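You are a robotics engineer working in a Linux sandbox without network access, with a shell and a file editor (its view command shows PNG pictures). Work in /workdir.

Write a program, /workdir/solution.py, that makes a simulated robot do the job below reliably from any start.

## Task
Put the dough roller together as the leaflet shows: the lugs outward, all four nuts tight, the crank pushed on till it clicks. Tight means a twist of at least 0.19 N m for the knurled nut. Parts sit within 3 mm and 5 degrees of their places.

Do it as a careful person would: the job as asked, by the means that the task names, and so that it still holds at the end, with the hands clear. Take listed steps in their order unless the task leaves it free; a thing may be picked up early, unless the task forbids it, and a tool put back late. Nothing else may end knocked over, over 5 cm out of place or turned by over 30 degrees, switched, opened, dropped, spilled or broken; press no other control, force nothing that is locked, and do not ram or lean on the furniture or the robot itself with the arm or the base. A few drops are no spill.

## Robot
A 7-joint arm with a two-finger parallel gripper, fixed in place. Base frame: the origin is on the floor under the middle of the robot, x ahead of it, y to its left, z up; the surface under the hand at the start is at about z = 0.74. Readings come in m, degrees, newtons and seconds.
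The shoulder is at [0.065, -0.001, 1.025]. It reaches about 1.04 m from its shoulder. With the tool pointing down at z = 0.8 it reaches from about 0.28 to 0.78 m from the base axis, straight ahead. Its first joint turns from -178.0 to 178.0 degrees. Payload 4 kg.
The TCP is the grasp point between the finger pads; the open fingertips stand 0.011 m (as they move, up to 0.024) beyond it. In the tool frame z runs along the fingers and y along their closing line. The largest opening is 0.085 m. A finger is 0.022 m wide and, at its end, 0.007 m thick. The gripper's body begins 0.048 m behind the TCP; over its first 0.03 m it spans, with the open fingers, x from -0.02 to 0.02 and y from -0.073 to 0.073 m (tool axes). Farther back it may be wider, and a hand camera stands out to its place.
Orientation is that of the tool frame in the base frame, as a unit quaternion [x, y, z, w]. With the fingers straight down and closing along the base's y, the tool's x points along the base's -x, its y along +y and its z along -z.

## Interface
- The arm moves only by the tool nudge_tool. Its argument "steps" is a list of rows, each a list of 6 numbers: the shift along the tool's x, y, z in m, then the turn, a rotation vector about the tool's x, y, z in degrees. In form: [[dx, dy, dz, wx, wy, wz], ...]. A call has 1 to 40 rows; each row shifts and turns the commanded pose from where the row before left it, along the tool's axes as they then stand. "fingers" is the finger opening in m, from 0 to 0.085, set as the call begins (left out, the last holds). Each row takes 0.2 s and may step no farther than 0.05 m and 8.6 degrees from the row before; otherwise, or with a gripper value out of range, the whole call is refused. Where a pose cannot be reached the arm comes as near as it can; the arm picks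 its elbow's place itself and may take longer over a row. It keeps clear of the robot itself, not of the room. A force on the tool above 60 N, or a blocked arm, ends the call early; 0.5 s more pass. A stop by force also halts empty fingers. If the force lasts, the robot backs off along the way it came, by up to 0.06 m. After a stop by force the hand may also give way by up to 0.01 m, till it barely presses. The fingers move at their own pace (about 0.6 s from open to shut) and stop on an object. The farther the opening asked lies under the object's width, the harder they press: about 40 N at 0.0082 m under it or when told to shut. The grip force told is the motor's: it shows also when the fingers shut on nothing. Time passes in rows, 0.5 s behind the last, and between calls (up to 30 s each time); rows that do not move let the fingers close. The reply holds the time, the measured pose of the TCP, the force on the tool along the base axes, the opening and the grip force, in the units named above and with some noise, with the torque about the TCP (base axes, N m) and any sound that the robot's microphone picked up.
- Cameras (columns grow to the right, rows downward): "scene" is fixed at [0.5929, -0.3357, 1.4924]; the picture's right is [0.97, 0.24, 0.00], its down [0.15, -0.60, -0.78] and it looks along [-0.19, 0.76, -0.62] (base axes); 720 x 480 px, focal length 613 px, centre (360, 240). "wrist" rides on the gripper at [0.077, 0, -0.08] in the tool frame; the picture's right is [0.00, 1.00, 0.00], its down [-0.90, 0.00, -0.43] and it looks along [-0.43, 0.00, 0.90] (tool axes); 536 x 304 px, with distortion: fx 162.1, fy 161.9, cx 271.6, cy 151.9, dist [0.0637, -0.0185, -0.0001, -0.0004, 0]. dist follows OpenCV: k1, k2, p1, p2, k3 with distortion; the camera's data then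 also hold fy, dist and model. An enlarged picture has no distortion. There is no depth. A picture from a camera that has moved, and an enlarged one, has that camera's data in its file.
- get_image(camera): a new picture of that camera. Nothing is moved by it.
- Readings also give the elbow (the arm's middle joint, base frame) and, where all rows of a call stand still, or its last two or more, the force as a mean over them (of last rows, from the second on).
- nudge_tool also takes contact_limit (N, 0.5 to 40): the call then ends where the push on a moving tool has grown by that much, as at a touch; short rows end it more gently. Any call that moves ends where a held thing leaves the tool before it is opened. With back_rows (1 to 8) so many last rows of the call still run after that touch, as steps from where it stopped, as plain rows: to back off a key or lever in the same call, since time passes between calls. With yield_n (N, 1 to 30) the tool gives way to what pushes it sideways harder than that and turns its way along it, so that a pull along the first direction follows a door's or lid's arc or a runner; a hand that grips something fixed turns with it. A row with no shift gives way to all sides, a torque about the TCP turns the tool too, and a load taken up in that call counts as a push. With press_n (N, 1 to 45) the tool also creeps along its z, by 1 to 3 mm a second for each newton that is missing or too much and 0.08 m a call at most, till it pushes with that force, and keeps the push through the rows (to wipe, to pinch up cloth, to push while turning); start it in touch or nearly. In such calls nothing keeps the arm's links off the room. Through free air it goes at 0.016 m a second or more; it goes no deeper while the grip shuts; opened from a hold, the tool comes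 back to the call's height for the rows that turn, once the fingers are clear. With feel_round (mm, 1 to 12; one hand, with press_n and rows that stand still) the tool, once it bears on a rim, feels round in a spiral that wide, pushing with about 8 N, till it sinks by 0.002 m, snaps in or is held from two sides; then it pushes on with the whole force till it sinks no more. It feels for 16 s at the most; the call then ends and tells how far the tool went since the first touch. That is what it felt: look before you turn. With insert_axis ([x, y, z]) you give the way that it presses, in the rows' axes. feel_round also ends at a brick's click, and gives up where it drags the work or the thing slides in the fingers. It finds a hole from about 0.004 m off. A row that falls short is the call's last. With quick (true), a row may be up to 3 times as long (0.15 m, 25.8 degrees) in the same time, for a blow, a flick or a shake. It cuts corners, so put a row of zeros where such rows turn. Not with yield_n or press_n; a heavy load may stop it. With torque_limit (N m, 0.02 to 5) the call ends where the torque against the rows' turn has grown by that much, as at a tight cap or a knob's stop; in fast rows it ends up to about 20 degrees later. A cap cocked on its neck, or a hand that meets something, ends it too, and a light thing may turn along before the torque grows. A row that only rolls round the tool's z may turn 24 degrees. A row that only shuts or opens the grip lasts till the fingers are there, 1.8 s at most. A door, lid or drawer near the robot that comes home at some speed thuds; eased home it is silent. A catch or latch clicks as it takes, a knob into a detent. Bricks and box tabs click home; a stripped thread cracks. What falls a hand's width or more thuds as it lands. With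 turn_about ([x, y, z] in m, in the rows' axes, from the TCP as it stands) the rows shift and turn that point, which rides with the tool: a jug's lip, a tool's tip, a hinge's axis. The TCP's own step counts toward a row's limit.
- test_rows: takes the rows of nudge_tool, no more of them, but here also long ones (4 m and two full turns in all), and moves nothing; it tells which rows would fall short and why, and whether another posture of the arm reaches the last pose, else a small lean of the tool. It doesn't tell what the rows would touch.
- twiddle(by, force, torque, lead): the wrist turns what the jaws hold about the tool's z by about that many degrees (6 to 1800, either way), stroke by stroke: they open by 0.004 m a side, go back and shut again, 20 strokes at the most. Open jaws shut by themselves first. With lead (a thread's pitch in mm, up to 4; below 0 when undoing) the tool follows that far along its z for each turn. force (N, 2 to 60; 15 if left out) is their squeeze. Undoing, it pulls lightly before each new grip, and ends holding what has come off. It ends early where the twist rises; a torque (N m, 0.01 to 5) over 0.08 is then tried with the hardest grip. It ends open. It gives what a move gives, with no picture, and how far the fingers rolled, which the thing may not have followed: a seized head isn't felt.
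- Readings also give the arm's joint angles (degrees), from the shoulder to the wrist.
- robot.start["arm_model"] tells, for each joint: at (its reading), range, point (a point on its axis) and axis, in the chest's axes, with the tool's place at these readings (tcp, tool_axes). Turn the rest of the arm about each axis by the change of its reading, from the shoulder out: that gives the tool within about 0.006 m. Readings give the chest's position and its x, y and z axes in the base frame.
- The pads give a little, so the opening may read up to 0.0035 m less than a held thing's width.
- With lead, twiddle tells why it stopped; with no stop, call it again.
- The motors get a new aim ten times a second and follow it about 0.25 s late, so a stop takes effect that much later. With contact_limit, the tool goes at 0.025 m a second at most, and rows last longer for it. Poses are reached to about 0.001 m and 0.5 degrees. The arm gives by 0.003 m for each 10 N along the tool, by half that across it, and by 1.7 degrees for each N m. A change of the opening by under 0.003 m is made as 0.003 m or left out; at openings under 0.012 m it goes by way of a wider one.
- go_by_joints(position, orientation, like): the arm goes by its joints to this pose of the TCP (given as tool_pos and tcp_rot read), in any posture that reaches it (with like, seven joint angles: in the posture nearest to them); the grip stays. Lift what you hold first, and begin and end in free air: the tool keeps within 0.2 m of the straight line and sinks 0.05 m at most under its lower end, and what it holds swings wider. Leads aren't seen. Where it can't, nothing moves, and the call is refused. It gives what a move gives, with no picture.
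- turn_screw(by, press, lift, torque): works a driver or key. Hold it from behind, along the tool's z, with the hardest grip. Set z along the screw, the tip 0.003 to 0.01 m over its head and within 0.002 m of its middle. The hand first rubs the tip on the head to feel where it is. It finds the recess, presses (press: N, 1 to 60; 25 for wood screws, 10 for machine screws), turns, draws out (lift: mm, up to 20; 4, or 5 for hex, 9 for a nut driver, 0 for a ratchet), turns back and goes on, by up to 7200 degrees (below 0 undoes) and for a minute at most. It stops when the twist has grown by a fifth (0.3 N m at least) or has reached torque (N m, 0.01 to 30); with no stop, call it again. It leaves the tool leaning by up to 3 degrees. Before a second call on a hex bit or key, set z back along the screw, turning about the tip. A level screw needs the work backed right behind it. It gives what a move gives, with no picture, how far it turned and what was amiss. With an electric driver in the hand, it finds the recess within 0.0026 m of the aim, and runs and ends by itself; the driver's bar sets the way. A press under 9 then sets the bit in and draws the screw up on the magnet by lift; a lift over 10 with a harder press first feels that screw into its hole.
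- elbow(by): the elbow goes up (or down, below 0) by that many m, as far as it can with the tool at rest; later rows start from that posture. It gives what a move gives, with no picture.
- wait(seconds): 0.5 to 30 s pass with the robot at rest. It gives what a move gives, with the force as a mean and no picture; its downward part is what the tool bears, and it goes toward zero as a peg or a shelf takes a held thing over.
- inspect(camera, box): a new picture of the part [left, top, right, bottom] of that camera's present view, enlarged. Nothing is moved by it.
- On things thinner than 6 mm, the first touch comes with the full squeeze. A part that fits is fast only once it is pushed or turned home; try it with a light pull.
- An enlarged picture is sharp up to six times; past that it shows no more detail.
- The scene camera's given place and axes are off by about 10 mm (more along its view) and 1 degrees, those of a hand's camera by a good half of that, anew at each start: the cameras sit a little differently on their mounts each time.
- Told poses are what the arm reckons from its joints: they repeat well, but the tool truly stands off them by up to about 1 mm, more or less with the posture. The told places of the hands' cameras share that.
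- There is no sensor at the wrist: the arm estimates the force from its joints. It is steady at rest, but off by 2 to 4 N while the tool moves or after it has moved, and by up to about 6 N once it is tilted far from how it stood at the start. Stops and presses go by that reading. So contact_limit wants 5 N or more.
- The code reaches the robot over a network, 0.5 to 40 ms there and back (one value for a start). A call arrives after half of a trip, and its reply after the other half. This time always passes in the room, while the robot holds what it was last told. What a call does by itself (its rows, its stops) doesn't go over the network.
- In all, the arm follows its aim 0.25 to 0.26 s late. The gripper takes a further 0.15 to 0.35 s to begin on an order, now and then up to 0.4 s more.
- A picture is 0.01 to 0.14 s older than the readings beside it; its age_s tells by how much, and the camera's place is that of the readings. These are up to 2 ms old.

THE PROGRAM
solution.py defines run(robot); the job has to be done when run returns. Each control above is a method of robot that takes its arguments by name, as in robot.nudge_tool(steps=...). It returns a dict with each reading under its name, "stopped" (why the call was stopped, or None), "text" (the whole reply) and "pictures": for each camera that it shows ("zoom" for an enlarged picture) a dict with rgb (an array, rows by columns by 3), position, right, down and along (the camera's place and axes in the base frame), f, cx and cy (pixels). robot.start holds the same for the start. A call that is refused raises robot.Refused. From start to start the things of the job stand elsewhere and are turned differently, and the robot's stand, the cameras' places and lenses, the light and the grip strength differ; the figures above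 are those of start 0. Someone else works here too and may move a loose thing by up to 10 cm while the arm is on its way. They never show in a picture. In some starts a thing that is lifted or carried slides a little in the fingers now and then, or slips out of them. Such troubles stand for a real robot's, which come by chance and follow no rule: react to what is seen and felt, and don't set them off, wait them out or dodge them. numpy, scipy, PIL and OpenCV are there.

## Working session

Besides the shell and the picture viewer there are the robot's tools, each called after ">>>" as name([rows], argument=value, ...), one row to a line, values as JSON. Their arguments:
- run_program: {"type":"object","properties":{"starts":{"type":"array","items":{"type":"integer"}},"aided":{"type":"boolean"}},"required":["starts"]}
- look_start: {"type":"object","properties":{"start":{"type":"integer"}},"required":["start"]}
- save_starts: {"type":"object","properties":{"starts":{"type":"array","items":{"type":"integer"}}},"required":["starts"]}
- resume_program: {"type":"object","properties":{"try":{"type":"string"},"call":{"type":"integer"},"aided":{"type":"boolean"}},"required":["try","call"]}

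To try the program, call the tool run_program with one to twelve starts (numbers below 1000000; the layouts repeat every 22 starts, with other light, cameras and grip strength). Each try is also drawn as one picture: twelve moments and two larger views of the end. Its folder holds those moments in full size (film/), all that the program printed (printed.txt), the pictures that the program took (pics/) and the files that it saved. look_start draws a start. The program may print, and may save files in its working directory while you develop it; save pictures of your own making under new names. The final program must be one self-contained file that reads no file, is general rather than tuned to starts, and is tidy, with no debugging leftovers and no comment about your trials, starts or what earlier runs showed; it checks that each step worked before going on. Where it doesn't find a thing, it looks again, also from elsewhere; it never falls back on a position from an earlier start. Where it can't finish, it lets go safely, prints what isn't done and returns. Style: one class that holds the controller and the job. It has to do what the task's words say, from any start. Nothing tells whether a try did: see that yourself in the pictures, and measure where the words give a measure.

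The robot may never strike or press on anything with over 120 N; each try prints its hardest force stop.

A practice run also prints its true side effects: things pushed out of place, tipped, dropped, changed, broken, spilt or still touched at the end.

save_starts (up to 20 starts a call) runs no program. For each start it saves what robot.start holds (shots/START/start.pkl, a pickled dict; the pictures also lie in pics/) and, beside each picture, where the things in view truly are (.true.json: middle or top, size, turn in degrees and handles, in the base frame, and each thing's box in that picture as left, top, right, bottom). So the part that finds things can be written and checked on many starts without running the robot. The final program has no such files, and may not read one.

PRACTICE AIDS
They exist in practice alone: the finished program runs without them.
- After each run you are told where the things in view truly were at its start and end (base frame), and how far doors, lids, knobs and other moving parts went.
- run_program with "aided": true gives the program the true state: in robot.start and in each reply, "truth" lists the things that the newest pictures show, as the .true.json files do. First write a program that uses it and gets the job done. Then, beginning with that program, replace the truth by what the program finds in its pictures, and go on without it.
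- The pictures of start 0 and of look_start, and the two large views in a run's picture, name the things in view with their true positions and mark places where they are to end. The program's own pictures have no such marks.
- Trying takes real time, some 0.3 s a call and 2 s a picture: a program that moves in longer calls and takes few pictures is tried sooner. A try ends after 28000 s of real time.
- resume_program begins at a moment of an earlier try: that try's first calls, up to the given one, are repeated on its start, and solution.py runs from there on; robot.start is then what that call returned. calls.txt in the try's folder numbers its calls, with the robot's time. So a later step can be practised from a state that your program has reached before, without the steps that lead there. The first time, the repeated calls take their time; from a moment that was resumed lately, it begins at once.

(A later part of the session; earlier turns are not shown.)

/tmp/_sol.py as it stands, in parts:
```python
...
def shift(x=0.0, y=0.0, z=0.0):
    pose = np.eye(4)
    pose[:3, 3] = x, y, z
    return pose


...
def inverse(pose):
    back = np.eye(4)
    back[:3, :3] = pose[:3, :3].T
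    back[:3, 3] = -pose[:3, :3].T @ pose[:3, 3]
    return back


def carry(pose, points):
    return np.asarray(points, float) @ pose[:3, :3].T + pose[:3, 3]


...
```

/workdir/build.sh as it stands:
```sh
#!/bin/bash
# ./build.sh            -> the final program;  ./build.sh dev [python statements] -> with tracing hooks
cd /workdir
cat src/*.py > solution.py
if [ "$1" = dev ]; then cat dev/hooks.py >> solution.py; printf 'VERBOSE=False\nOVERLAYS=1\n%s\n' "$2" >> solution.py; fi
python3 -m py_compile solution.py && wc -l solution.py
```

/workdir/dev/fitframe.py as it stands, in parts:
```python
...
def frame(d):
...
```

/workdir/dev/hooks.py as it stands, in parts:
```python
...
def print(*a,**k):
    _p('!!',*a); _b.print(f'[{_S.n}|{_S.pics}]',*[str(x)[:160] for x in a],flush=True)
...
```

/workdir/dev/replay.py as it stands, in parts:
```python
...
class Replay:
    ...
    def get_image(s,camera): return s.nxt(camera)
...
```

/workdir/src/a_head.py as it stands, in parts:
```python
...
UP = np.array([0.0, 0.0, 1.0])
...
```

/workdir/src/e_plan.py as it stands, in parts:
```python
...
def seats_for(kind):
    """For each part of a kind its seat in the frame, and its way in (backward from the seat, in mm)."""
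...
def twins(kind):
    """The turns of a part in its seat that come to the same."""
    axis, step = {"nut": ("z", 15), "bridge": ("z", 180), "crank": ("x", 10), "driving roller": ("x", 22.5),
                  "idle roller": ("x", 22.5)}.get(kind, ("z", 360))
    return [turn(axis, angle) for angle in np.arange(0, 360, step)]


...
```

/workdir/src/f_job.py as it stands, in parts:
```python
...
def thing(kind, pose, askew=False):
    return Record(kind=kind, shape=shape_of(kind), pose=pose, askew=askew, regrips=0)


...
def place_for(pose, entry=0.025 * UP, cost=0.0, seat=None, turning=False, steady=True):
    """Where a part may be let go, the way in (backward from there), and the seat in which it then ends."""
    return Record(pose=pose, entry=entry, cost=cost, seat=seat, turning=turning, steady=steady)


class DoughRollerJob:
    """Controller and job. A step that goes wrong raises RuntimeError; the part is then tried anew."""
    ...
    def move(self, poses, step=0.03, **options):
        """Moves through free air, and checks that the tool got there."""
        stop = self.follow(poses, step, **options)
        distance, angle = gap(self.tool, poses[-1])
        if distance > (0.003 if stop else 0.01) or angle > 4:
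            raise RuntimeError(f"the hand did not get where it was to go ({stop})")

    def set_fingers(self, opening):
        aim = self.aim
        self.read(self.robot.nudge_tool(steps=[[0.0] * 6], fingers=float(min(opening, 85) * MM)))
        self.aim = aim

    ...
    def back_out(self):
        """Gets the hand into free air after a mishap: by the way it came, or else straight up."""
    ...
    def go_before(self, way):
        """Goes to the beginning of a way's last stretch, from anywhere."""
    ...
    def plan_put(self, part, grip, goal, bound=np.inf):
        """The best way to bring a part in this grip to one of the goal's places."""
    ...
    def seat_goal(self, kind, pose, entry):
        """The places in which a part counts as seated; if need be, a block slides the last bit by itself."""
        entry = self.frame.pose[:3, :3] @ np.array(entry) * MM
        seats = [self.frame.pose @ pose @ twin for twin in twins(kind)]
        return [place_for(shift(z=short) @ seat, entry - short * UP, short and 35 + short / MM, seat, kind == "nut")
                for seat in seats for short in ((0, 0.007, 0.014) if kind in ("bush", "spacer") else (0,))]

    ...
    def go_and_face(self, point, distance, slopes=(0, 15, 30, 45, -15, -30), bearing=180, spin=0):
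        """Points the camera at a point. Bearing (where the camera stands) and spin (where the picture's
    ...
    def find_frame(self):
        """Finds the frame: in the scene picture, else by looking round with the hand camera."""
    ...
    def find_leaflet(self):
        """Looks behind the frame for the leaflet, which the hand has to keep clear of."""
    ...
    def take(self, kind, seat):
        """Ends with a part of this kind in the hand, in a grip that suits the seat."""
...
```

View /workdir/dev/m.png

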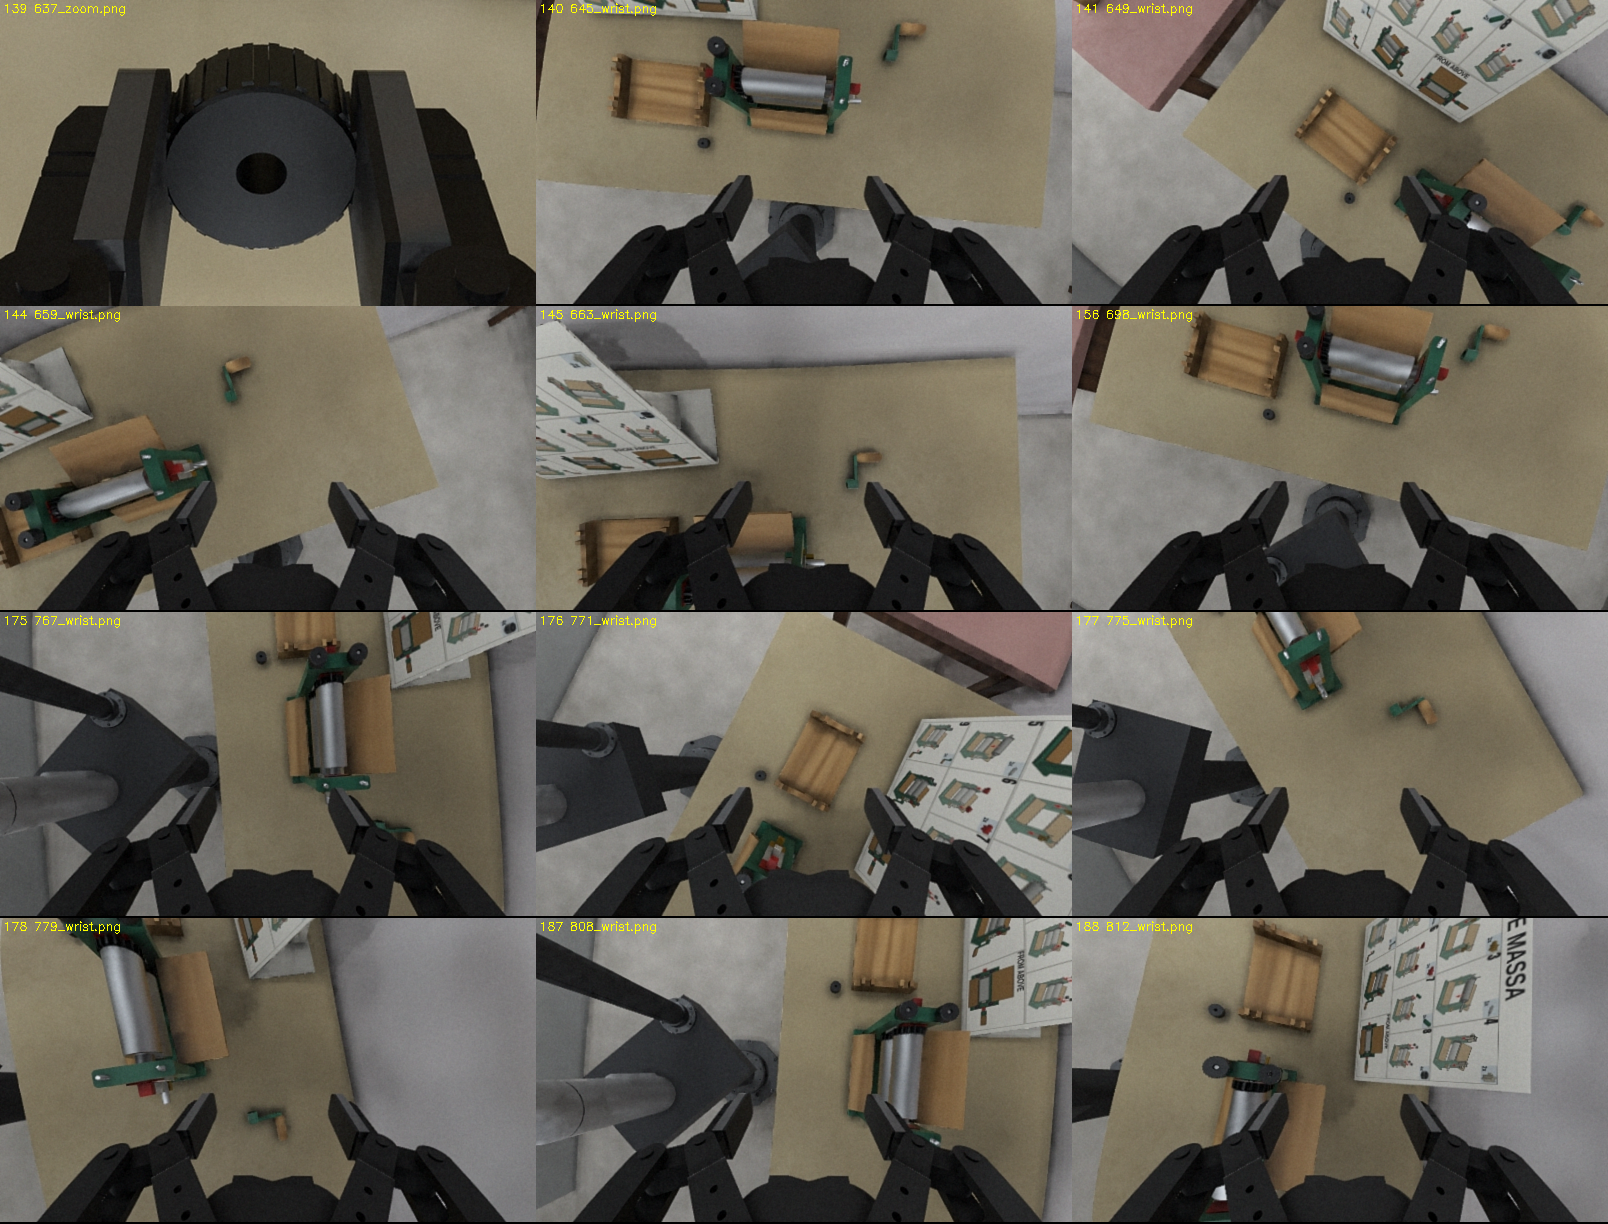

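```bash
cd /workdir; sed -n 636,642p runs/027_start2002/calls.txt | cut -c1-400; for f in runs/027_*/log.txt; do echo == $f; grep -A14 -B3 "has left the fingers\|did not go in\|shut on nothing\|did not close" $f | grep -v "scan\|None 0\|sight_frame\|twiddle" | cut -c1-230; done
```

```text
636 1550.4 s go_by_joints
637 1551.3 s nudge_tool
638 1551.4 s get_image
639 1552.4 s nudge_tool
640 1554.9 s go_by_joints
641 1556.4 s nudge_tool
642 1556.4 s get_image
== runs/027_start17/log.txt
[441|119] short 3.1 off [0.96, -0.41, 3.1] F [0.6, 0.6, 0.7]
[442|119] short 2.6 off [1.59, -0.48, 2.6] F [0.6, -0.2, 0.8]
[443|119] !! nut: the nut could not be turned (the grip shut on nothing)
[449|120] sight_seated nut [0.66, 0.69, 0.67, 0.22, 0.21] ([-0.21, -0.42, 1.8], 0.21, 'err [0.0, 0.7, -1.2] yaw 59.9 vs 36.0 tilt 0')
[452|120] short 1.6 off [-0.18, 0.01, 1.6] F [1.0, -1.4, 0.9]
[453|120] short 0.8 off [1.66, 0.02, 0.8] F [0.9, -0.6, -0.4]
[454|120] short 0.5 off [2.3, -0.06, 0.5] F [0.2, 0.6, -0.3]
[455|120] short 0.4 off [2.09, 0.02, 0.4] F [1.2, 0.4, 0.4]
[456|120] short 0.3 off [1.45, 0.37, 0.3] F [0.6, 0.9, -0.9]
[457|120] short 0.7 off [1.52, 0.01, 0.7] F [0.6, 0.3, -0.1]
--
[551|136] sight_lying True [0.6, 0.59] [294.1, -112.9, 1.0] yaw 47.1 tilt 0.1 err [1.3, -0.0, -0.2] yaw 2.0 vs -140.0 tilt 0
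[555|136] !! nut: the fingers did not close on the nut as they should
[557|136] choose nut seat w26 cost 0 at [294.1, -112.9, 1.0] yaw 44.7 tilt 0.1 lean 0>105 j4 103 j7 -12 0.3s
[563|140] recognise 1 ('nut',) [245.0, -124.0, 15.0] [[0.62, 0.0]] -> ('nut', '[244.1, -124.4, 0.3] yaw 44.8 tilt 0.1', 'err [0.9, 1.3, -0.9] yaw -0.3 vs -136.0 tilt 0') 0.0s
[563|140] choose nut seat w26 cost 0 at [244.1, -124.4, 0.3] yaw 44.8 tilt 0.1 lean 0>105 j4 110 j7 -2 0.3s
[570|144] sight_lying True [0.62, 0.62] [244.7, -124.7, 0.8] yaw 48.5 tilt 0.1 err [1.1, 0.6, -0.4] yaw 3.4 vs -136.0 tilt 0
[575|145] sight_held share 0.69 0.7 158 moved [-1.1, -0.1, 0.8] 0.2 0.1s [244.1, -126.0, 39.9] yaw 44.7 tilt 0.2 err [-0.2, 0.1, -1.3] yaw -0.3 vs -136.0 tilt 0
[575|145] route 26 0.2s [17.0, 34.0, 0.0, 109.0, 0.0, 36.0, -2.0] [39.0, 33.0, 0.0, 73.0, -0.0, 75.0, 81.0]
[577|145]    . elbow j [17.0, 39.0, -13.0, 94.0, 11.0, 48.0, 24.0] -> [17.0, 39.0, -13.0, 94.0, 11.0, 48.0, 24.0] tool moved [0.0, 0.0, 0.0] None
[579|145]    . elbow j [19.0, 41.0, -25.0, 71.0, 17.0, 71.0, 58.0] -> [25.0, 39.0, -14.0, 72.0, 9.0, 70.0, 64.0] tool moved [-0.1, 0.1, -0.3] None
[581|145]    . elbow j [29.0, 34.0, -19.0, 72.0, 11.0, 76.0, 72.0] -> [29.0, 34.0, -19.0, 72.0, 11.0, 76.0, 72.0] tool moved [0.4, -0.2, -0.3] None
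[581|145] carried t 10.0 j [29.0, 34.0, -19.0, 72.0, 11.0, 76.0, 72.0] miss [0.0005, 0.3428]
== runs/027_start18/log.txt
[428| 97] sight_held share 0.77 0.77 236 moved [-0.0, -0.0, 0.5] 0.2 0.3s [-15.2, -120.9, 39.6] yaw 95.3 tilt 0.2 err [-0.6, -0.4, 0.6] yaw 5.3 vs 5.0 tilt 0
[428| 97] route 24 0.4s [37.0, 43.0, 0.0, 90.0, -6.0, 45.0, 63.0] [43.0, 54.0, 0.0, 32.0, 3.0, 91.0, -43.0]
[429| 97]    . nudge_tool 10 {} t 793.7 F [-1.9, 3.7, -1.7] T [-0.55, -0.2, -0.16] op 0.0 33.6 j [53.0, 45.0, 14.0, 72.0, -13.0, 61.0, 12.0] | heard: thud / stopped in row 10: the held thing left the tool
[430| 97] !! bridge: the bridge has left the fingers
[432| 97] search ['bridge'] mishap [-82.0, -118.0, -0.0]
[453|104] recognise 3 ['bridge'] [-104.0, -93.0, 10.0] [[0.81, 0.81, 0.81]] -> ('bridge', '[-103.4, -94.7, -0.2] yaw 44.1 tilt 0.7', 'err [-0.3, 0.7, -0.2] yaw -45.9 vs -46.0 tilt 0') 11.5s
[453|104] searched; unfound set() [('leaflet', '[-361.6, 173.1, 0.5] yaw -9.1 tilt 0.0'), ('cradle', '[-256.5, -35.1, -0.3] yaw 0.7 tilt 0.1')]
[453|104] choose bridge seat w22 cost 19 at [-103.4, -94.7, -0.2] yaw 44.1 tilt 0.7 lean 10>-42 j4 85 j7 -2 2.8s
[460|106] sight_lying True [0.9, 0.9] [-103.0, -94.3, 0.7] yaw 44.1 tilt 0.7 err [0.0, 0.3, 0.7] yaw -45.9 vs -46.0 tilt 0
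[465|107] sight_held share 0.75 0.75 236 moved [0.2, -0.0, 0.3] 0.4 0.3s [-103.7, -93.4, 40.8] yaw 44.0 tilt 0.8 err [-0.0, -0.1, 0.8] yaw -46.0 vs -46.0 tilt 0
[465|107] route 21 0.2s [46.0, 47.0, 0.0, 83.0, -0.0, 41.0, -2.0] [45.0, 50.0, 0.0, 41.0, 6.0, 82.0, -45.0]
[468|107]    . elbow j [49.0, 49.0, 10.0, 44.0, -2.0, 80.0, -37.0] -> [49.0, 49.0, 10.0, 44.0, -2.0, 80.0, -37.0] tool moved [-0.4, 0.0, 0.6] None
[470|107]    . elbow j [48.0, 50.0, 12.0, 42.0, -3.0, 82.0, -41.0] -> [48.0, 50.0, 12.0, 42.0, -3.0, 82.0, -41.0] tool moved [0.0, -0.1, 1.0] None
[470|107] carried t 8.1 j [48.0, 50.0, 12.0, 42.0, -3.0, 82.0, -41.0] miss [0.0004, 0.1025]
[472|108] sight_held share 0.8 0.8 214 moved [0.0, -0.0, -0.3] 0.5 0.4s [-96.5, -0.3, 186.3] yaw -0.0 tilt 0.4 err [-0.8, 0.6, 1.2] yaw -90.1 vs -90.0 tilt 1
[475|108] settled [-0.07, -0.19, -0.28] 0.12 lean 8>-90 j4 45 j7 -45
== runs/027_start2002/log.txt
[143| 49] route 29 0.1s [28.0, 37.0, 0.0, 105.0, 3.0, 28.0, -11.0] [36.0, 37.0, 0.0, 71.0, -10.0, 74.0, 102.0]
[145| 49]    . elbow j [21.0, 41.0, -16.0, 89.0, 12.0, 46.0, 24.0] -> [31.0, 40.0, -1.0, 89.0, -2.0, 46.0, 36.0] tool moved [-0.2, 0.1, 0.3] None
[146| 49]    . nudge_tool 10 {} t 223.0 F [-2.2, -1.0, -1.5] T [-0.05, -0.28, -0.14] op 0.0 23.4 j [27.0, 38.0, -11.0, 75.0, 2.0, 65.0, 58.0] | heard: thud / stopped in row 10: the held thing left the tool
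[147| 49] !! bush: the bush has left the fingers
[153| 50] sight_seated bush [0.21, 0.17, 0.2, 0.19, 0.18, 0.2, 0.19, 0.21] None
[153| 50] search ['bush'] mishap [182.0, 3.0, -0.0]
[175| 57] recognise 3 ['bush'] [167.0, 12.0, 14.0] [[0.83, 0.68, 0.67]] -> ('bush', '[163.3, 16.3, 0.1] yaw -47.3 tilt 0.1', 'err [0.6, -0.6, -0.0] yaw -92.9 vs -92.0 tilt 0') 7.7s
[175| 57] searched; unfound set() [('leaflet', '[-319.1, 194.4, 0.4] yaw 3.6 tilt 0.0'), ('cradle', '[-314.3, -3.7, 0.1] yaw 0.0 tilt 0.0')]
[175| 57] choose bush seat w15 cost 24 at [163.3, 16.3, 0.1] yaw -47.3 tilt 0.1 lean 10>-48 j4 92 j7 67 1.2s
[182| 59] sight_lying True [0.89, 0.89, 0.89, 0.72] [162.1, 16.3, -0.7] yaw -47.2 tilt 0.1 err [-0.3, 0.3, -0.9] yaw -92.8 vs -92.0 tilt 0
[187| 60] sight_held share 0.75 0.76 294 moved [0.7, -0.3, -0.5] 0.4 0.3s [162.4, 16.5, 40.0] yaw -47.3 tilt 0.3 err [0.1, 0.1, -0.2] yaw -92.8 vs -93.0 tilt 0
[187| 60] route 24 0.1s [31.0, 43.0, 0.0, 90.0, -12.0, 41.0, 65.0] [36.0, 37.0, 0.0, 71.0, -10.0, 74.0, 102.0]
[190| 60]    . elbow j [28.0, 36.0, -11.0, 73.0, -3.0, 71.0, 83.0] -> [28.0, 36.0, -11.0, 73.0, -3.0, 70.0, 83.0] tool moved [-0.2, 0.2, -0.3] None
[192| 60]    . elbow j [28.0, 38.0, -14.0, 70.0, -2.0, 73.0, 96.0] -> [28.0, 38.0, -14.0, 71.0, -2.0, 73.0, 96.0] tool moved [0.2, -0.4, 0.0] None
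[192| 60] carried t 8.5 j [28.0, 38.0, -14.0, 71.0, -2.0, 73.0, 96.0] miss [0.0003, 0.2177]
[194| 61] sight_held share 0.84 0.84 293 moved [0.1, -0.1, -0.0] -0.4 0.4s [96.9, -0.1, 160.1] yaw -0.2 tilt 0.3 err [-1.0, -0.1, -0.1] yaw -45.8 vs -46.0 tilt 0
--
[578|139] route 21 0.1s [52.0, 34.0, 0.0, 110.0, -0.0, 36.0, 7.0] [46.0, 31.0, 0.0, 76.0, 3.0, 73.0, 87.0]
[579|139]    . nudge_tool 10 {} t 1471.2 F [-0.3, -0.9, -1.9] T [-0.13, -0.05, -0.15] op 0.0 22.8 j [46.0, 29.0, -6.0, 101.0, 4.0, 50.0, 22.0] | heard: thud / stopped in row 7: the held thing left the tool
[580|139]    . nudge_tool 1 {'fingers': 0.026} t 1472.4 F [-0.1, -0.9, -1.7] T [-0.1, -0.05, -0.15] op 0.0259 0.1 j [46.0, 29.0, -6.0, 101.0, 4.0, 50.0, 22.0] | heard: thud
[580|139] !! nut: the nut has left the fingers
[582|139] search ['nut'] mishap [53.0, -109.0, -0.0]
[621|151] recognise 3 ['nut'] [-112.0, 229.0, 10.0] [[0.2, 0.13, 0.13]] -> None 1.5s
[659|163] recognise 3 ['nut'] [227.0, 167.0, 10.0] [[0.08, 0.07, 0.07]] -> None 1.9s
== runs/027_start2007/log.txt
[ 73| 36] choose bush seat w15 cost 31 at [-35.6, -164.6, -0.2] yaw -87.1 tilt 0.1 lean 10>-87 j4 135 j7 -55 3.1s
[ 79| 38] sight_lying True [0.88, 0.88, 0.88, 0.72] [-36.1, -165.0, 0.1] yaw -87.2 tilt 0.1 err [0.0, -1.0, -0.1] yaw -177.2 vs -177.0 tilt 0
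[ 83| 38]    . nudge_tool 5 {} t 108.9 F [0.4, 0.2, -0.3] T [0.13, -0.01, -0.09] op 0.0 28.3 j [18.0, 25.0, 2.0, 134.0, 8.0, 12.0, -21.0] | stopped in row 5: the held thing left the tool
[ 84| 38] !! bush: the bush has left the fingers
[ 85| 38] search ['bush'] mishap [-35.0, -196.0, -0.0]
[106| 45] recognise 3 ['bush'] [-32.0, -172.0, 10.0] [[0.76, 0.57, 0.56]] -> ('bush', '[-32.7, -166.7, 0.4] yaw -89.2 tilt 0.4', 'err [0.2, -1.1, 0.2] yaw -179.2 vs -179.0 tilt 0') 7.0s
[106| 45] searched; unfound set() [('leaflet', '[-285.1, 197.2, 0.5] yaw -1.2 tilt 0.0'), ('cradle', '[-330.7, 42.6, 0.4] yaw -21.8 tilt 0.1')]
[106| 45] choose bush seat w15 cost 32 at [-32.7, -166.7, 0.4] yaw -89.2 tilt 0.4 lean 10>-90 j4 136 j7 -74 2.7s
[113| 47] sight_lying True [0.88, 0.88, 0.88, 0.7] [-32.9, -166.9, 0.0] yaw -88.9 tilt 0.4 err [0.1, -0.9, -0.2] yaw -179.0 vs -179.0 tilt 0
[118| 48] sight_held share 0.86 0.86 294 moved [-0.3, 0.3, -0.4] -0.2 0.3s [-32.8, -166.6, 40.7] yaw -88.9 tilt 0.7 err [-0.6, -0.9, 0.6] yaw -179.0 vs -178.0 tilt 0
[118| 48] route 33 0.4s [17.0, 25.0, 0.0, 134.0, 15.0, 12.0, -31.0] [23.0, 41.0, 0.0, 64.0, 9.0, 79.0, -116.0]
[120| 48]    . elbow j [48.0, 34.0, 21.0, 109.0, -4.0, 36.0, -68.0] -> [48.0, 34.0, 21.0, 109.0, -4.0, 36.0, -68.0] tool moved [0.2, -0.2, 0.4] None
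[122| 48]    . elbow j [46.0, 43.0, 31.0, 77.0, -12.0, 67.0, -100.0] -> [43.0, 42.0, 25.0, 77.0, -8.0, 66.0, -103.0] tool moved [0.5, -0.2, 0.3] None
[124| 48]    . elbow j [38.0, 42.0, 28.0, 64.0, -9.0, 80.0, -104.0] -> [32.0, 41.0, 16.0, 64.0, -1.0, 80.0, -110.0] tool moved [0.1, -0.1, 0.2] None
[126| 48]    . elbow j [32.0, 41.0, 16.0, 65.0, -1.0, 78.0, -108.0] -> [32.0, 41.0, 16.0, 65.0, -1.0, 78.0, -108.0] tool moved [-0.1, 0.3, 0.2] None
[126| 48] carried t 13.6 j [32.0, 41.0, 16.0, 65.0, -1.0, 78.0, -108.0] miss [0.0007, 0.3772]
[128| 49] sight_held share 0.84 0.84 294 moved [0.0, 0.1, -0.0] -0.3 0.3s [-96.4, -0.4, 158.9] yaw -180.0 tilt 0.3 err [-0.2, -0.5, 0.6] yaw 90.0 vs 90.0 tilt 0
--
[630|138] sight_held share 0.8 0.8 337 moved [0.1, 0.1, 0.3] -0.9 0.3s [-351.9, -204.9, 52.7] yaw 49.4 tilt 0.7 err [0.7, -1.0, -0.0] yaw -40.7 vs 49.0 tilt 90
[630|138] route 64 3.0s [45.0, 44.0, 0.0, 90.0, -14.0, 48.0, -76.0] [-16.0, 42.0, 0.0, 78.0, -10.0, 63.0, -69.0]
[632|138]    . nudge_tool 10 {} t 1996.3 F [0.7, 0.3, 0.7] T [0.11, 0.25, -0.1] op 0.0 27.0 j [20.0, 29.0, 3.0, 113.0, -17.0, 42.0, -65.0] | stopped in row 10: the held thing left the tool
[633|138] !! crank: the crank has left the fingers
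[635|138] search ['crank'] mishap [-123.0, -177.0, -0.0]
[656|145] recognise 3 ['crank'] [-96.0, -123.0, 10.0] [[0.74, 0.51, 0.49]] -> ('crank', '[-73.1, -114.8, 11.8] yaw 154.2 tilt 0.2', 'err [0.4, -0.2, -0.3] yaw 64.2 vs 154.0 tilt 90') 23.6s
[656|145] searched; unfound set() [('leaflet', '[-285.1, 197.2, 0.5] yaw -1.2 tilt 0.0'), ('cradle', '[-330.7, 42.6, 0.4] yaw -21.8 tilt 0.1')]
[656|145] choose crank seat w24 cost 30 at [-73.1, -114.8, 11.8] yaw 154.2 tilt 0.2 lean 10>155 j4 101 j7 35 5.3s
[663|147] sight_lying True [0.77, 0.77] [-73.6, -114.7, 12.2] yaw 154.3 tilt 0.2 err [0.5, 0.3, 0.1] yaw 64.2 vs 154.0 tilt 90
[668|148] sight_held share 0.8 0.81 338 moved [-0.0, 0.1, 0.2] -0.7 0.3s [-75.2, -114.9, 52.5] yaw 154.2 tilt 0.6 err [0.4, -0.1, -0.2] yaw 64.2 vs 154.0 tilt 90
[668|148] route 51 2.4s [22.0, 40.0, 0.0, 99.0, 9.0, 49.0, 36.0] [-16.0, 42.0, 0.0, 78.0, -10.0, 63.0, -69.0]
[671|148]    . elbow j [6.0, 28.0, 16.0, 120.0, -9.0, 38.0, 11.0] -> [6.0, 28.0, 16.0, 120.0, -9.0, 38.0, 10.0] tool moved [0.0, 0.0, -0.2] None
[673|148]    . elbow j [-1.0, 37.0, 26.0, 105.0, -27.0, 50.0, -20.0] -> [-7.0, 36.0, 18.0, 104.0, -21.0, 48.0, -25.0] tool moved [0.0, 0.0, 0.2] None
[675|148]    . elbow j [-7.0, 46.0, 24.0, 82.0, -29.0, 61.0, -50.0] -> [-13.0, 45.0, 13.0, 82.0, -21.0, 59.0, -56.0] tool moved [0.0, -0.3, -0.4] None
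[677|148]    . elbow j [-9.0, 42.0, 14.0, 79.0, -20.0, 64.0, -61.0] -> [-9.0, 42.0, 14.0, 79.0, -20.0, 64.0, -61.0] tool moved [-0.1, 0.0, -0.3] None
[679|148]    . elbow j [-9.0, 42.0, 14.0, 79.0, -20.0, 65.0, -62.0] -> [-9.0, 42.0, 14.0, 79.0, -20.0, 65.0, -62.0] tool moved [0.1, -0.3, -0.1] None
[679|148] carried t 21.4 j [-9.0, 42.0, 14.0, 79.0, -20.0, 65.0, -62.0] miss [0.0009, 0.1912]
== runs/027_start6/log.txt
[324| 93]    . elbow j [-74.0, 32.0, 12.0, 110.0, -10.0, 39.0, 75.0] -> [-74.0, 32.0, 12.0, 110.0, -10.0, 39.0, 76.0] tool moved [-0.3, 0.1, -0.5] None
[326| 93]    . elbow j [-52.0, 30.0, 23.0, 117.0, -19.0, 37.0, 31.0] -> [-67.0, 28.0, 2.0, 116.0, -2.0, 35.0, 14.0] tool moved [0.0, -0.3, 0.3] None
[327| 93]    . nudge_tool 10 {} t 583.3 F [-1.5, -1.0, 1.0] T [0.03, -0.25, -0.02] op 0.0 28.7 j [-42.0, 27.0, 15.0, 121.0, -12.0, 34.0, -32.0] | stopped in row 10: the held thing left the tool
[328| 93] !! pressure block: the pressure block has left the fingers
[330| 93] search ['pressure block'] mishap [-87.0, -142.0, -0.0]
[345| 98] recognise 2 ['pressure block'] [-135.0, -169.0, 10.0] [[0.8, 0.6, 0.52]] -> ('pressure block', '[-140.0, -170.5, 21.2] yaw 8.3 tilt 179.8', 'err [-0.5, 0.5, 1.3] yaw -126.7 vs -127.0 tilt 180') 5.7s
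[345| 98] searched; unfound set() [('leaflet', '[-179.4, 187.8, 0.6] yaw 4.5 tilt 0.0'), ('cradle', '[-336.7, 10.3, 0.5] yaw -4.5 tilt 0.0')]
[345| 98] choose pressure block seat w15 cost 22 at [272.7, -227.1, -0.4] yaw 115.3 tilt 0.0 lean 0>-56 j4 95 j7 -101 0.9s
[352|100] sight_lying True [0.87, 0.87, 0.87, 0.71] [271.5, -226.0, 0.7] yaw 115.3 tilt 0.0 err [0.2, 0.6, 1.0] yaw -19.6 vs -20.0 tilt 0
[357|101] sight_held share 0.9 0.9 303 moved [1.1, -0.1, -0.1] 0.5 0.3s [272.0, -226.3, 41.5] yaw 115.7 tilt 0.5 err [-0.3, 0.5, 0.7] yaw -19.3 vs -19.0 tilt 0
[357|101] route 53 0.7s [-99.0, 41.0, 0.0, 93.0, -0.0, 46.0, -100.0] [-47.0, 29.0, 0.0, 83.0, -1.0, 68.0, -87.0]
[361|101]    . elbow j [-56.0, 28.0, -11.0, 119.0, 9.0, 34.0, -105.0] -> [-56.0, 28.0, -11.0, 119.0, 9.0, 34.0, -105.0] tool moved [-0.8, 0.2, 0.1] None
[363|101]    . elbow j [-51.0, 28.0, -15.0, 95.0, 8.0, 58.0, -101.0] -> [-51.0, 28.0, -15.0, 95.0, 8.0, 58.0, -101.0] tool moved [0.0, 0.1, 0.4] None
[365|101]    . elbow j [-55.0, 29.0, -15.0, 83.0, 7.0, 69.0, -96.0] -> [-55.0, 29.0, -15.0, 83.0, 7.0, 69.0, -96.0] tool moved [0.2, 0.3, 0.2] None
[367|101]    . elbow j [-56.0, 30.0, -14.0, 82.0, 7.0, 68.0, -94.0] -> [-56.0, 30.0, -14.0, 82.0, 7.0, 68.0, -94.0] tool moved [0.2, 0.4, 0.4] None
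[367|101] carried t 17.9 j [-56.0, 30.0, -14.0, 82.0, 7.0, 68.0, -94.0] miss [0.0006, 0.3091]
[369|102] sight_held share 0.84 0.85 316 moved [0.1, 0.1, -0.1] 0.1 0.4s [-96.9, -0.6, 163.0] yaw -179.9 tilt 0.2 err [-1.0, 0.3, 1.1] yaw 45.1 vs 45.0 tilt 0
--
[485|125] sight_held share 0.78 0.78 270 moved [0.4, -0.0, 0.1] -0.2 0.2s [-446.6, -169.1, 41.3] yaw -106.5 tilt 0.3 err [-0.4, -0.5, 1.4] yaw 118.5 vs -61.0 tilt 1
[485|125] route 49 0.9s [-2.0, 36.0, 0.0, 105.0, -0.0, 39.0, 31.0] [-71.0, 36.0, 0.0, 68.0, -0.0, 76.0, 26.0]
[486|125]    . nudge_tool 10 {} t 896.3 F [0.6, -0.3, 0.9] T [0.07, 0.09, -0.07] op 0.0 28.5 j [-7.0, 32.0, 0.0, 111.0, -0.0, 37.0, 30.0] | stopped in row 4: the held thing left the tool
[487|125] !! bridge: the bridge has left the fingers
[489|125] search ['bridge'] mishap [-395.0, -172.0, 0.0]
[510|132] recognise 3 ['bridge'] [-415.0, -150.0, 10.0] [[0.86, 0.86, 0.86]] -> ('bridge', '[-415.0, -150.8, 1.1] yaw -138.6 tilt 1.2', 'err [-0.8, -0.6, 1.1] yaw 86.5 vs -94.0 tilt 0') 6.2s
[510|132] searched; unfound set() [('leaflet', '[-179.4, 187.8, 0.6] yaw 4.5 tilt 0.0'), ('cradle', '[-336.7, 10.3, 0.5] yaw -4.5 tilt 0.0')]
[510|132] choose bridge seat w22 cost 5 at [-415.0, -150.8, 1.1] yaw -138.6 tilt 1.2 lean 1>-140 j4 107 j7 0 0.2s
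[518|135] sight_lying True [0.84, 0.84] [-415.6, -150.4, 1.3] yaw -138.6 tilt 1.2 err [-0.2, -0.5, 1.3] yaw 86.5 vs -94.0 tilt 0
[523|136] sight_held share 0.78 0.78 271 moved [-0.2, 0.0, 0.3] -0.1 0.2s [-414.7, -150.4, 40.5] yaw -138.3 tilt 1.6 err [-0.7, -0.1, 0.5] yaw 86.7 vs -93.0 tilt 0
[523|136] route 47 0.9s [-6.0, 36.0, 0.0, 106.0, 2.0, 38.0, 1.0] [-71.0, 36.0, 0.0, 68.0, -0.0, 77.0, 26.0]
[528|136]    . elbow j [-60.0, 25.0, 10.0, 91.0, -4.0, 64.0, 33.0] -> [-60.0, 25.0, 10.0, 91.0, -4.0, 64.0, 33.0] tool moved [0.3, 0.3, 0.2] None
[530|136]    . elbow j [-64.0, 36.0, 12.0, 68.0, -7.0, 77.0, 31.0] -> [-64.0, 36.0, 12.0, 68.0, -7.0, 77.0, 31.0] tool moved [0.4, 0.6, 0.3] None
[530|136] carried t 14.9 j [-64.0, 36.0, 12.0, 68.0, -7.0, 77.0, 31.0] miss [0.0008, 0.2311]
[532|137] sight_held share 0.7 0.71 270 moved [0.0, -0.0, -0.0] 0.1 0.3s [98.0, 0.3, 186.0] yaw -179.8 tilt 0.3 err [-0.3, 0.5, 0.1] yaw 45.2 vs -135.0 tilt 1
== runs/027_start9/log.txt
[102| 48] sight_lying True [0.81, 0.81, 0.81, 0.66] [-25.0, -110.4, 0.5] yaw 0.9 tilt 0.1 err [0.3, 0.9, 0.2] yaw -89.3 vs -89.0 tilt 0
[106| 48]    . nudge_tool 5 {} t 135.1 F [1.1, -1.6, 0.4] T [0.2, 0.13, 0.03] op 0.0 29.9 j [37.0, 30.0, -6.0, 120.0, -12.0, 23.0, 59.0] | stopped in row 5: the held thing left the tool
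[107| 48] !! bush: the bush has left the fingers
[108| 48] search ['bush'] mishap [5.0, -109.0, 0.0]
[129| 55] recognise 3 ['bush'] [-10.0, -101.0, 10.0] [[0.79, 0.64, 0.6]] -> ('bush', '[-14.6, -100.8, 0.7] yaw -14.3 tilt 0.4', 'err [0.5, 0.7, 0.4] yaw -104.5 vs -104.0 tilt 0') 8.7s
[129| 55] searched; unfound set() [('leaflet', '[-346.9, 186.3, 0.5] yaw 11.5 tilt 0.0'), ('cradle', '[-333.4, 8.6, 0.1] yaw 2.6 tilt 0.1')]
[129| 55] choose bush seat w15 cost 30 at [-14.6, -100.8, 0.7] yaw -14.3 tilt 0.4 lean 25>-14 j4 138 j7 -10 5.0s
[136| 57] sight_lying True [0.87, 0.87, 0.87, 0.76] [-14.5, -101.4, 0.8] yaw -14.1 tilt 0.4 err [-0.1, 0.6, 0.5] yaw -104.3 vs -104.0 tilt 0
[141| 58] sight_held share 0.19 0.26 218 moved [-4.2, 0.1, 2.3] 5.6 0.3s [-13.5, -101.9, 38.3] yaw -14.1 tilt 6.3 err [5.2, 20.6, 34.0] yaw -104.3 vs -103.0 tilt 3
[142| 58]    . nudge_tool 16 {} t 200.7 F [1.0, 0.0, -0.5] T [-0.04, 0.18, 0.19] op 0.0 26.0 j [29.0, 29.0, -4.0, 136.0, -104.0, 16.0, 145.0] | stopped in row 1: the held thing left the tool
[143| 58] !! bush: the bush has left the fingers
[144| 58] search ['bush'] mishap [21.0, -110.0, 0.0]
[165| 65] recognise 3 ['bush'] [17.0, -108.0, 14.0] [[0.77, 0.58, 0.57]] -> ('bush', '[10.7, -107.5, -0.1] yaw -14.1 tilt 0.5', 'err [0.8, 0.4, -0.5] yaw -104.3 vs -104.0 tilt 0') 8.7s
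[165| 65] searched; unfound set() [('leaflet', '[-346.9, 186.3, 0.5] yaw 11.5 tilt 0.0'), ('cradle', '[-333.4, 8.6, 0.1] yaw 2.6 tilt 0.1')]
[165| 65] choose bush seat w15 cost 30 at [10.7, -107.5, -0.1] yaw -14.1 tilt 0.5 lean 10>-12 j4 129 j7 72 3.9s
[172| 67] sight_lying True [0.83, 0.83, 0.83, 0.67] [10.9, -107.5, 0.2] yaw -13.9 tilt 0.5 err [0.9, 0.2, -0.1] yaw -104.1 vs -104.0 tilt 0
[177| 68] sight_held share 0.76 0.76 254 moved [-0.2, 0.2, -0.5] -0.6 0.3s [10.5, -107.6, 40.9] yaw -13.7 tilt 0.4 err [-0.3, 0.7, 0.7] yaw -103.9 vs -104.0 tilt 0
[177| 68] route 33 1.1s [39.0, 27.0, 0.0, 128.0, -21.0, 18.0, 56.0] [52.0, 47.0, 0.0, 52.0, 6.0, 89.0, -143.0]
[179| 68]    . elbow j [48.0, 28.0, 16.0, 103.0, -20.0, 51.0, 4.0] -> [48.0, 28.0, 16.0, 103.0, -20.0, 51.0, 4.0] tool moved [-0.3, -0.2, -0.2] None
[181| 68]    . elbow j [64.0, 35.0, 34.0, 76.0, -20.0, 78.0, -59.0] -> [58.0, 33.0, 23.0, 76.0, -14.0, 77.0, -64.0] tool moved [-0.1, 0.3, 0.6] None
[183| 68]    . elbow j [66.0, 46.0, 35.0, 57.0, -18.0, 89.0, -116.0] -> [63.0, 45.0, 27.0, 57.0, -13.0, 88.0, -120.0] tool moved [0.1, 0.1, 0.0] None
[185| 68]    . elbow j [64.0, 48.0, 30.0, 53.0, -14.0, 90.0, -131.0] -> [61.0, 48.0, 23.0, 53.0, -9.0, 89.0, -134.0] tool moved [-0.2, -0.1, 0.5] None
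[185| 68] carried t 14.4 j [61.0, 48.0, 23.0, 53.0, -9.0, 89.0, -134.0] miss [0.0003, 0.1472]
[187| 69] sight_held share 0.74 0.74 255 moved [0.0, 0.0, -0.1] -0.1 0.3s [-97.5, 0.9, 159.5] yaw -180.0 tilt 0.2 err [0.7, -0.3, 0.3] yaw 89.8 vs 90.0 tilt 0
--
[388|106] short 3.29 off [0.8, 2.85, 3.29] F [0.6, 0.3, -1.3]
[389|106]    . nudge_tool 2 {'contact_limit': 6.0} t 674.1 F [0.3, -0.4, -1.6] T [-0.05, 0.04, 0.1] op 0.0436 36.8 j [28.0, 36.0, -11.0, 86.0, 2.0, 62.0, 50.0] | stopped in row 2: touch
[389|106] short 3.29 off [0.9, 2.65, 3.29] F [0.4, 0.3, -1.6]
[389|106] !! idle roller: the idle roller did not go in
[392|107] sight_held share 0.57 0.57 280 moved [0.1, 0.0, 0.5] 4.2 0.4s [-0.2, -1.2, 312.3] yaw -0.4 tilt 22.5 err [0.1, 0.5, -0.8] yaw -90.6 vs 173.0 tilt 95
[395|108] sight_held share 0.54 0.54 277 moved [0.2, 0.1, -0.1] 0.0 0.5s [-1.1, -0.4, 167.7] yaw 0.4 tilt 11.1 err [0.0, 0.4, -0.5] yaw -89.8 vs 178.0 tilt 91
[400|108] settled [-0.59, 0.25, 0.01] 0.19 lean 6>-85 j4 95 j7 47
[400|108] short 32.01 off [-0.59, 0.25, 32.01] F [-0.2, 1.2, -3.7]
[401|108]    . nudge_tool 9 {'contact_limit': 6.0} t 694.2 F [-1.6, -0.5, -1.8] T [-0.01, -0.05, 0.06] op 0.0436 36.7 j [40.0, 28.0, -1.0, 97.0, 4.0, 50.0, 46.0] | stopped in row 7: touch
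[401|108] short 12.12 off [0.72, -0.16, 12.12] F [0.5, -1.6, -1.8]
[402|108] short 13.91 off [-1.48, -0.16, 13.91] F [0.5, -0.3, -3.8]
[403|108]    . nudge_tool 5 {'contact_limit': 6.0} t 696.2 F [-0.9, 0.5, -3.3] T [-0.14, -0.01, -0.2] op 0.0436 37.5 j [41.0, 29.0, -1.0, 96.0, 5.0, 51.0, 46.0] | stopped in row 3: touch
[403|108] short 13.61 off [-1.68, 0.43, 13.61] F [-0.5, -0.9, -3.3]
[404|108]    . nudge_tool 3 {'press_n': 8.0, 'feel_round': 3.0, 'insert_axis': [0.001, -0.098, 0.995]} t 704.0 F [1.3, 0.6, -2.4] T [0.21, 0.22, 0.12] op 0.0436 36.4 j [43.0, 31.0, 0.0, 96.0, 8.0, 51.0, 43.0] | the tool went since
[404|108] short -0.89 off [1.23, 0.54, -0.89] F [-0.6, 1.3, -2.4]
[405|108]    . nudge_tool 1 {'contact_limit': 6.0} t 705.2 F [1.8, 0.3, -3.0] T [0.2, 0.22, 0.04] op 0.0436 36.8 j [43.0, 31.0, 0.0, 96.0, 8.0, 51.0, 43.0] | stopped in row 1: touch
[405|108] short -0.89 off [1.23, 0.54, -0.89] F [-0.3, 1.8, -3.0]
```

```bash
cd /workdir; cat src/c_models.py | sed -n 1,129p; cat > /tmp/drop.py <<'E'
def _nuts(j):
    out=[]
    for cam in ('scene','wrist'):
        for t in j.robot.get_image(camera=cam).get('truth',[]):
            if 'nut' in t['name']:
                p=carry(inverse(j.frame.pose),t['centre'])*1000
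                if all(np.linalg.norm(p-q[:3])>3 for q in out): out.append(np.r_[p,t['tilt']])
    return out
def _drop(self):
    self.find_frame(); self.find_leaflet()
    known=None
    for k,(x,y,z) in enumerate(((0.17,-0.02,0.186),(0.04,-0.075,0.15),(-0.17,-0.02,0.186),(0.17,0.02,0.186))):
        try:
            seat=self.seat_goal('nut',*seats_for('nut')[k])
            self.take('nut',seat); part=self.held
            before=_nuts(self)
            goal=[place_for(self.frame.pose@shift(x,y,z)@tw,0.01*UP) for tw in twins('nut')]
            put=self.plan_put(part,part.grip,goal)
            self.go_before(put.loaded); self.move([put.tool],0.005)
            self.held=None; self.way=put.empty; self.set_fingers(60); h=self.reply['text'].count('thud')
            r=self.robot.wait(seconds=5); h+=r['text'].count('thud')
            self.fixed.append(thing('nut',shift(z=-5)))
            self.set_fingers(85)
            self.go_and_face(carry(self.frame.pose,(x,y-0.05,0)),0.5)
            after=[q for q in _nuts(self) if all(np.linalg.norm(q[:3]-p[:3])>4 for p in before)]
            _b.print('DROP',(x,y,z),'thuds',h,[np.round(q-(x*1000,y*1000,0,0)).tolist() for q in after],flush=True)
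        except Exception as e:
            _b.print('trouble',e); self.back_out()
DoughRollerJob.run=_drop
E
./build.sh dev "$(cat /tmp/drop.py)"
```

```text
# ---------------------------------------------------------------- the things (mm)
# The frame's x runs along the rollers toward the crank, its y from the low board to the high one.
# A block's x points to its lug. Rollers and the crank have their origin on the shaft's axis.

CHEEK, STUD, POST_TOP, STUD_TOP = 97.0, 29.0, 156.0, 182.0
SHAFT_END, BORE, COLLAR = 148.0, 16.0, 4.8
BLOCKS = {"bush": (20.0, 0.6, 12.8), "spacer": (46.0, 17.0, 29.0), "pressure block": (20.0, 7.0, 19.4)}
ROLLERS = {"driving roller": SHAFT_END, "idle roller": 110.0}
COLOUR_OF = {"bush": "brass", "spacer": "pale", "pressure block": "red", "bridge": "green", "nut": "black",
             "crank": "green", "driving roller": "pale", "idle roller": "pale"}
CRADLE_AXIS, CRADLE_LANE = 34.0, 45.0


def frame_shape():
    solids = [slab([(31.3, 105.2), (113.6, 125.7), (115.0, 119.9), (32.7, 99.4)], (-88.8, 88.8)),
              slab([(-68.0, 36.7), (-27.4, 65.2), (-24.0, 60.3), (-64.6, 31.8)], (-88.8, 88.8))]
    solids += [lathe([(POST_TOP - 0.1, 3), (STUD_TOP - 1.6, 3), (STUD_TOP - 0.1, 1.9)], "z", at, 12)
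               for at in product((-CHEEK, CHEEK), (-STUD, STUD))]
    solids.append(box((-111.8, 111.8), (-59.8, 59.8), (0, 9.8), 1.0))
    for side in (-1, 1):
        xs = side * CHEEK + np.array([-7.95, 7.95])
        solids.append(box(xs, (-39.9, 39.9), (9.8, 70.1), 0.6))
        solids += [box(xs, (end * 12.45, end * 39.9), (70.1, POST_TOP - 0.1), 0.6) for end in (-1, 1)]
    return make_shape(solids, ["wood"] * 2 + ["pale"] * 4 + ["green"], spacing=2.5)


def block_shape(kind):
    height, lug_low, lug_high = BLOCKS[kind]
    solids = [box((8.5, 13.25), (-18, 18), (0, height)), box((-13.25, -8.5), (-18, 18), (0, height)),
              box((-8.5, 8.5), (-12, 12), (0, height)),
              box((13.25, 31), (-7.45, 7.45), (lug_low, lug_high), 0.8)]
    grooves = {"bush": [(height, 1)], "spacer": [(height, 1), (0, -1)], "pressure block": [(0, -1)]}[kind]
    lines = [((-13.25, y, z), (13.25, y, z), (0, 0, up)) for z, up in grooves for y in (-6.33, 6.33)]
    for (z, up), x in product(grooves, (-13.25, 13.25)):
        arc = [(x, 6.33 * np.cos(a), z - up * 6.33 * np.sin(a)) for a in np.linspace(0, np.pi, 9)]
        lines += [(a, b, (np.sign(x), 0, 0)) for a, b in zip(arc, arc[1:])]

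    def hollow(points):
        return np.any([np.hypot(points[:, 1], points[:, 2] - z) < 6.4 for z, _ in grooves], axis=0)

    return make_shape(solids, [COLOUR_OF[kind]], lines, hollow, 1.0)


def roller_solids(end, phase):
    tooth = slab([(-3.0, 20), (3.0, 20), (1.3, 25.3), (-1.3, 25.3)], (-82.5, -70.8))
    return [lathe([(-69.2, 22), (69.2, 22)], "x", sides=40), lathe([(69.2, 11), (82, 11)], "x", sides=24),
            lathe([(82, 6), (end - 1.5, 6), (end - 0.2, 4.8)], "x", sides=16),
            lathe([(-110, 4.8), (-108.7, 6), (-82.5, 6)], "x", sides=16),
            lathe([(-82.5, 20.6), (-70.8, 20.6)], "x", sides=16)
            ] + [carry(turn("x", 22.5 * k + phase), tooth) for k in range(16)]


def cradle_shape():
    solids = [box((-104, 104), (-72, 72), (0, 6))]
    for side in (-1, 1):
        xs = side * 90, side * 104
        solids.append(box(xs, (-75, 75), (6, 28), 0.7))
        solids += [box(xs, (y + way * 7, y + way * 15), (28, 37), 0.7) for y in (-45, 45) for way in (-1, 1)]
    return make_shape(solids, ["wood"], spacing=2.5)


def bridge_shape():
    bends = np.radians(np.arange(0, 91, 22.5))
    outline = [(sx * (5.9 + 5.1 * np.cos(a)), sy * (36.9 + 5.1 * np.sin(a)))
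               for sx in (-1, 1) for sy in (-1, 1) for a in bends]
    holes = [line for y in (-STUD, STUD) for z, up in ((0, -1), (12, 1)) for line in rim(0, y, z, 3.4, up)]
    return make_shape([[(x, y, z) for x, y in outline for z in (0, 12)]], ["green"], holes, spacing=1.0)


def nut_shape():
    return make_shape([lathe([(COLLAR, 13.1), (16, 13.1)], "z"), lathe([(0, 7), (COLLAR, 7)], "z", sides=24)],
                      ["black"], rim(0, 0, 16, 3.3, 1) + rim(0, 0, 0, 3.3, -1), spacing=1.0)


def crank_shape():
    return make_shape([lathe([(0, 12.05), (25.8, 12.05)], "x"), box((17.6, 25.7), (0, 71.8), (-6.2, 6.2), 1.0),
                       lathe([(25.7, 7.9), (31.5, 12.05), (81, 12.05), (86.8, 7.9)], "x", (65.8, 0))],
                      ["green", "green", "wood"], spacing=1.2)


def leaflet_shape():
    sheet = carry(turn("x", 60), box((-210, 210), (0, 297), (0, 3)))
    return make_shape([sheet], ["pale"], spacing=5.0)


@lru_cache(None)
def shape_of(kind):
    if kind in BLOCKS:
        return block_shape(kind)
    if kind in ROLLERS:
        return make_shape(roller_solids(ROLLERS[kind], 11.25 * (kind == "idle roller")),
                          ["pale"] * 4 + ["black"], spacing=2.0, inset=6.0)
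    return {"frame": frame_shape, "cradle": cradle_shape, "bridge": bridge_shape, "nut": nut_shape,
            "crank": crank_shape, "leaflet": leaflet_shape}[kind]()


def finger_rise(opening):
    """How far the fingers move forward as they close to this opening (mm)."""
    return np.sqrt(57.5 ** 2 - (37 - (85 - opening) / 2) ** 2) - 44.0


@lru_cache(None)
def hand_shape(opening, whole=True):
    """The fingers at this opening (mm) in the tool's frame; whole adds body, cameras and wrist."""
    half, rise = opening / 2, finger_rise(opening)
    swing = np.radians(40.1) - np.arcsin((half - 5.5) / 57.5)
    knee = np.array([30.6, -83.5]) + 31.8 * np.array([np.cos(swing - 0.13), np.sin(swing - 0.13)])
    heel, joint = np.array([half + 25.7, rise - 40]), np.array([half + 7.7, rise - 33.5])

    def link(a, b, radius, width):
        ring = radius * np.array([(np.cos(t), np.sin(t)) for t in np.arange(8) * np.pi / 4])
        return slab(np.vstack([a + ring, b + ring]), (-width, width))

    finger = [box((-11, 11), (half, half + 7.5), (rise - 26.5, rise + 11)),
              slab([(half + 7.5, rise), (half + 12.5, rise - 3), (half + 2, rise - 27), (half + 4, rise - 39),
                    heel + (-2, -6), heel + (6, -1), heel + (4, 5)], (-8, 8)),
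              link(joint, np.array([13.2, -77.5]), 6, 19.5), link(heel, knee, 6.5, 13.5),
              link(knee, np.array([30.6, -83.5]), 6.5, 8)]
    solids = finger + [points * (1, -1, 1) for points in finger]
    solids.append(np.vstack([box((-11, 11), (-16, 16), (-48, -49)), box((-20, 20), (-19, 19), (-53, -78))]))
    solids.append(np.vstack([box((-18, 18), (-19, 19), (-63, -64)), lathe([(-85, 37.5), (-105, 38)], "z", sides=12)]))
    if whole:
        solids += [lathe([(-105, 38), (-150, 39)], "z", sides=12), lathe([(-150, 42), (-260, 46)], "z", sides=12),
                   box((-58, -36), (-20, 20), (-133, -88)), box((36, 74), (-47, 47), (-166, -132)),
                   box((36, 70), (-8, 8), (-115, -95)),
                   carry(shift(77, 0, -80) @ turn("y", -25.4), box((-16, 16), (-16, 16), (-28, 2)))]
    return make_shape(solids, spacing=3.0)
2183 solution.py
```

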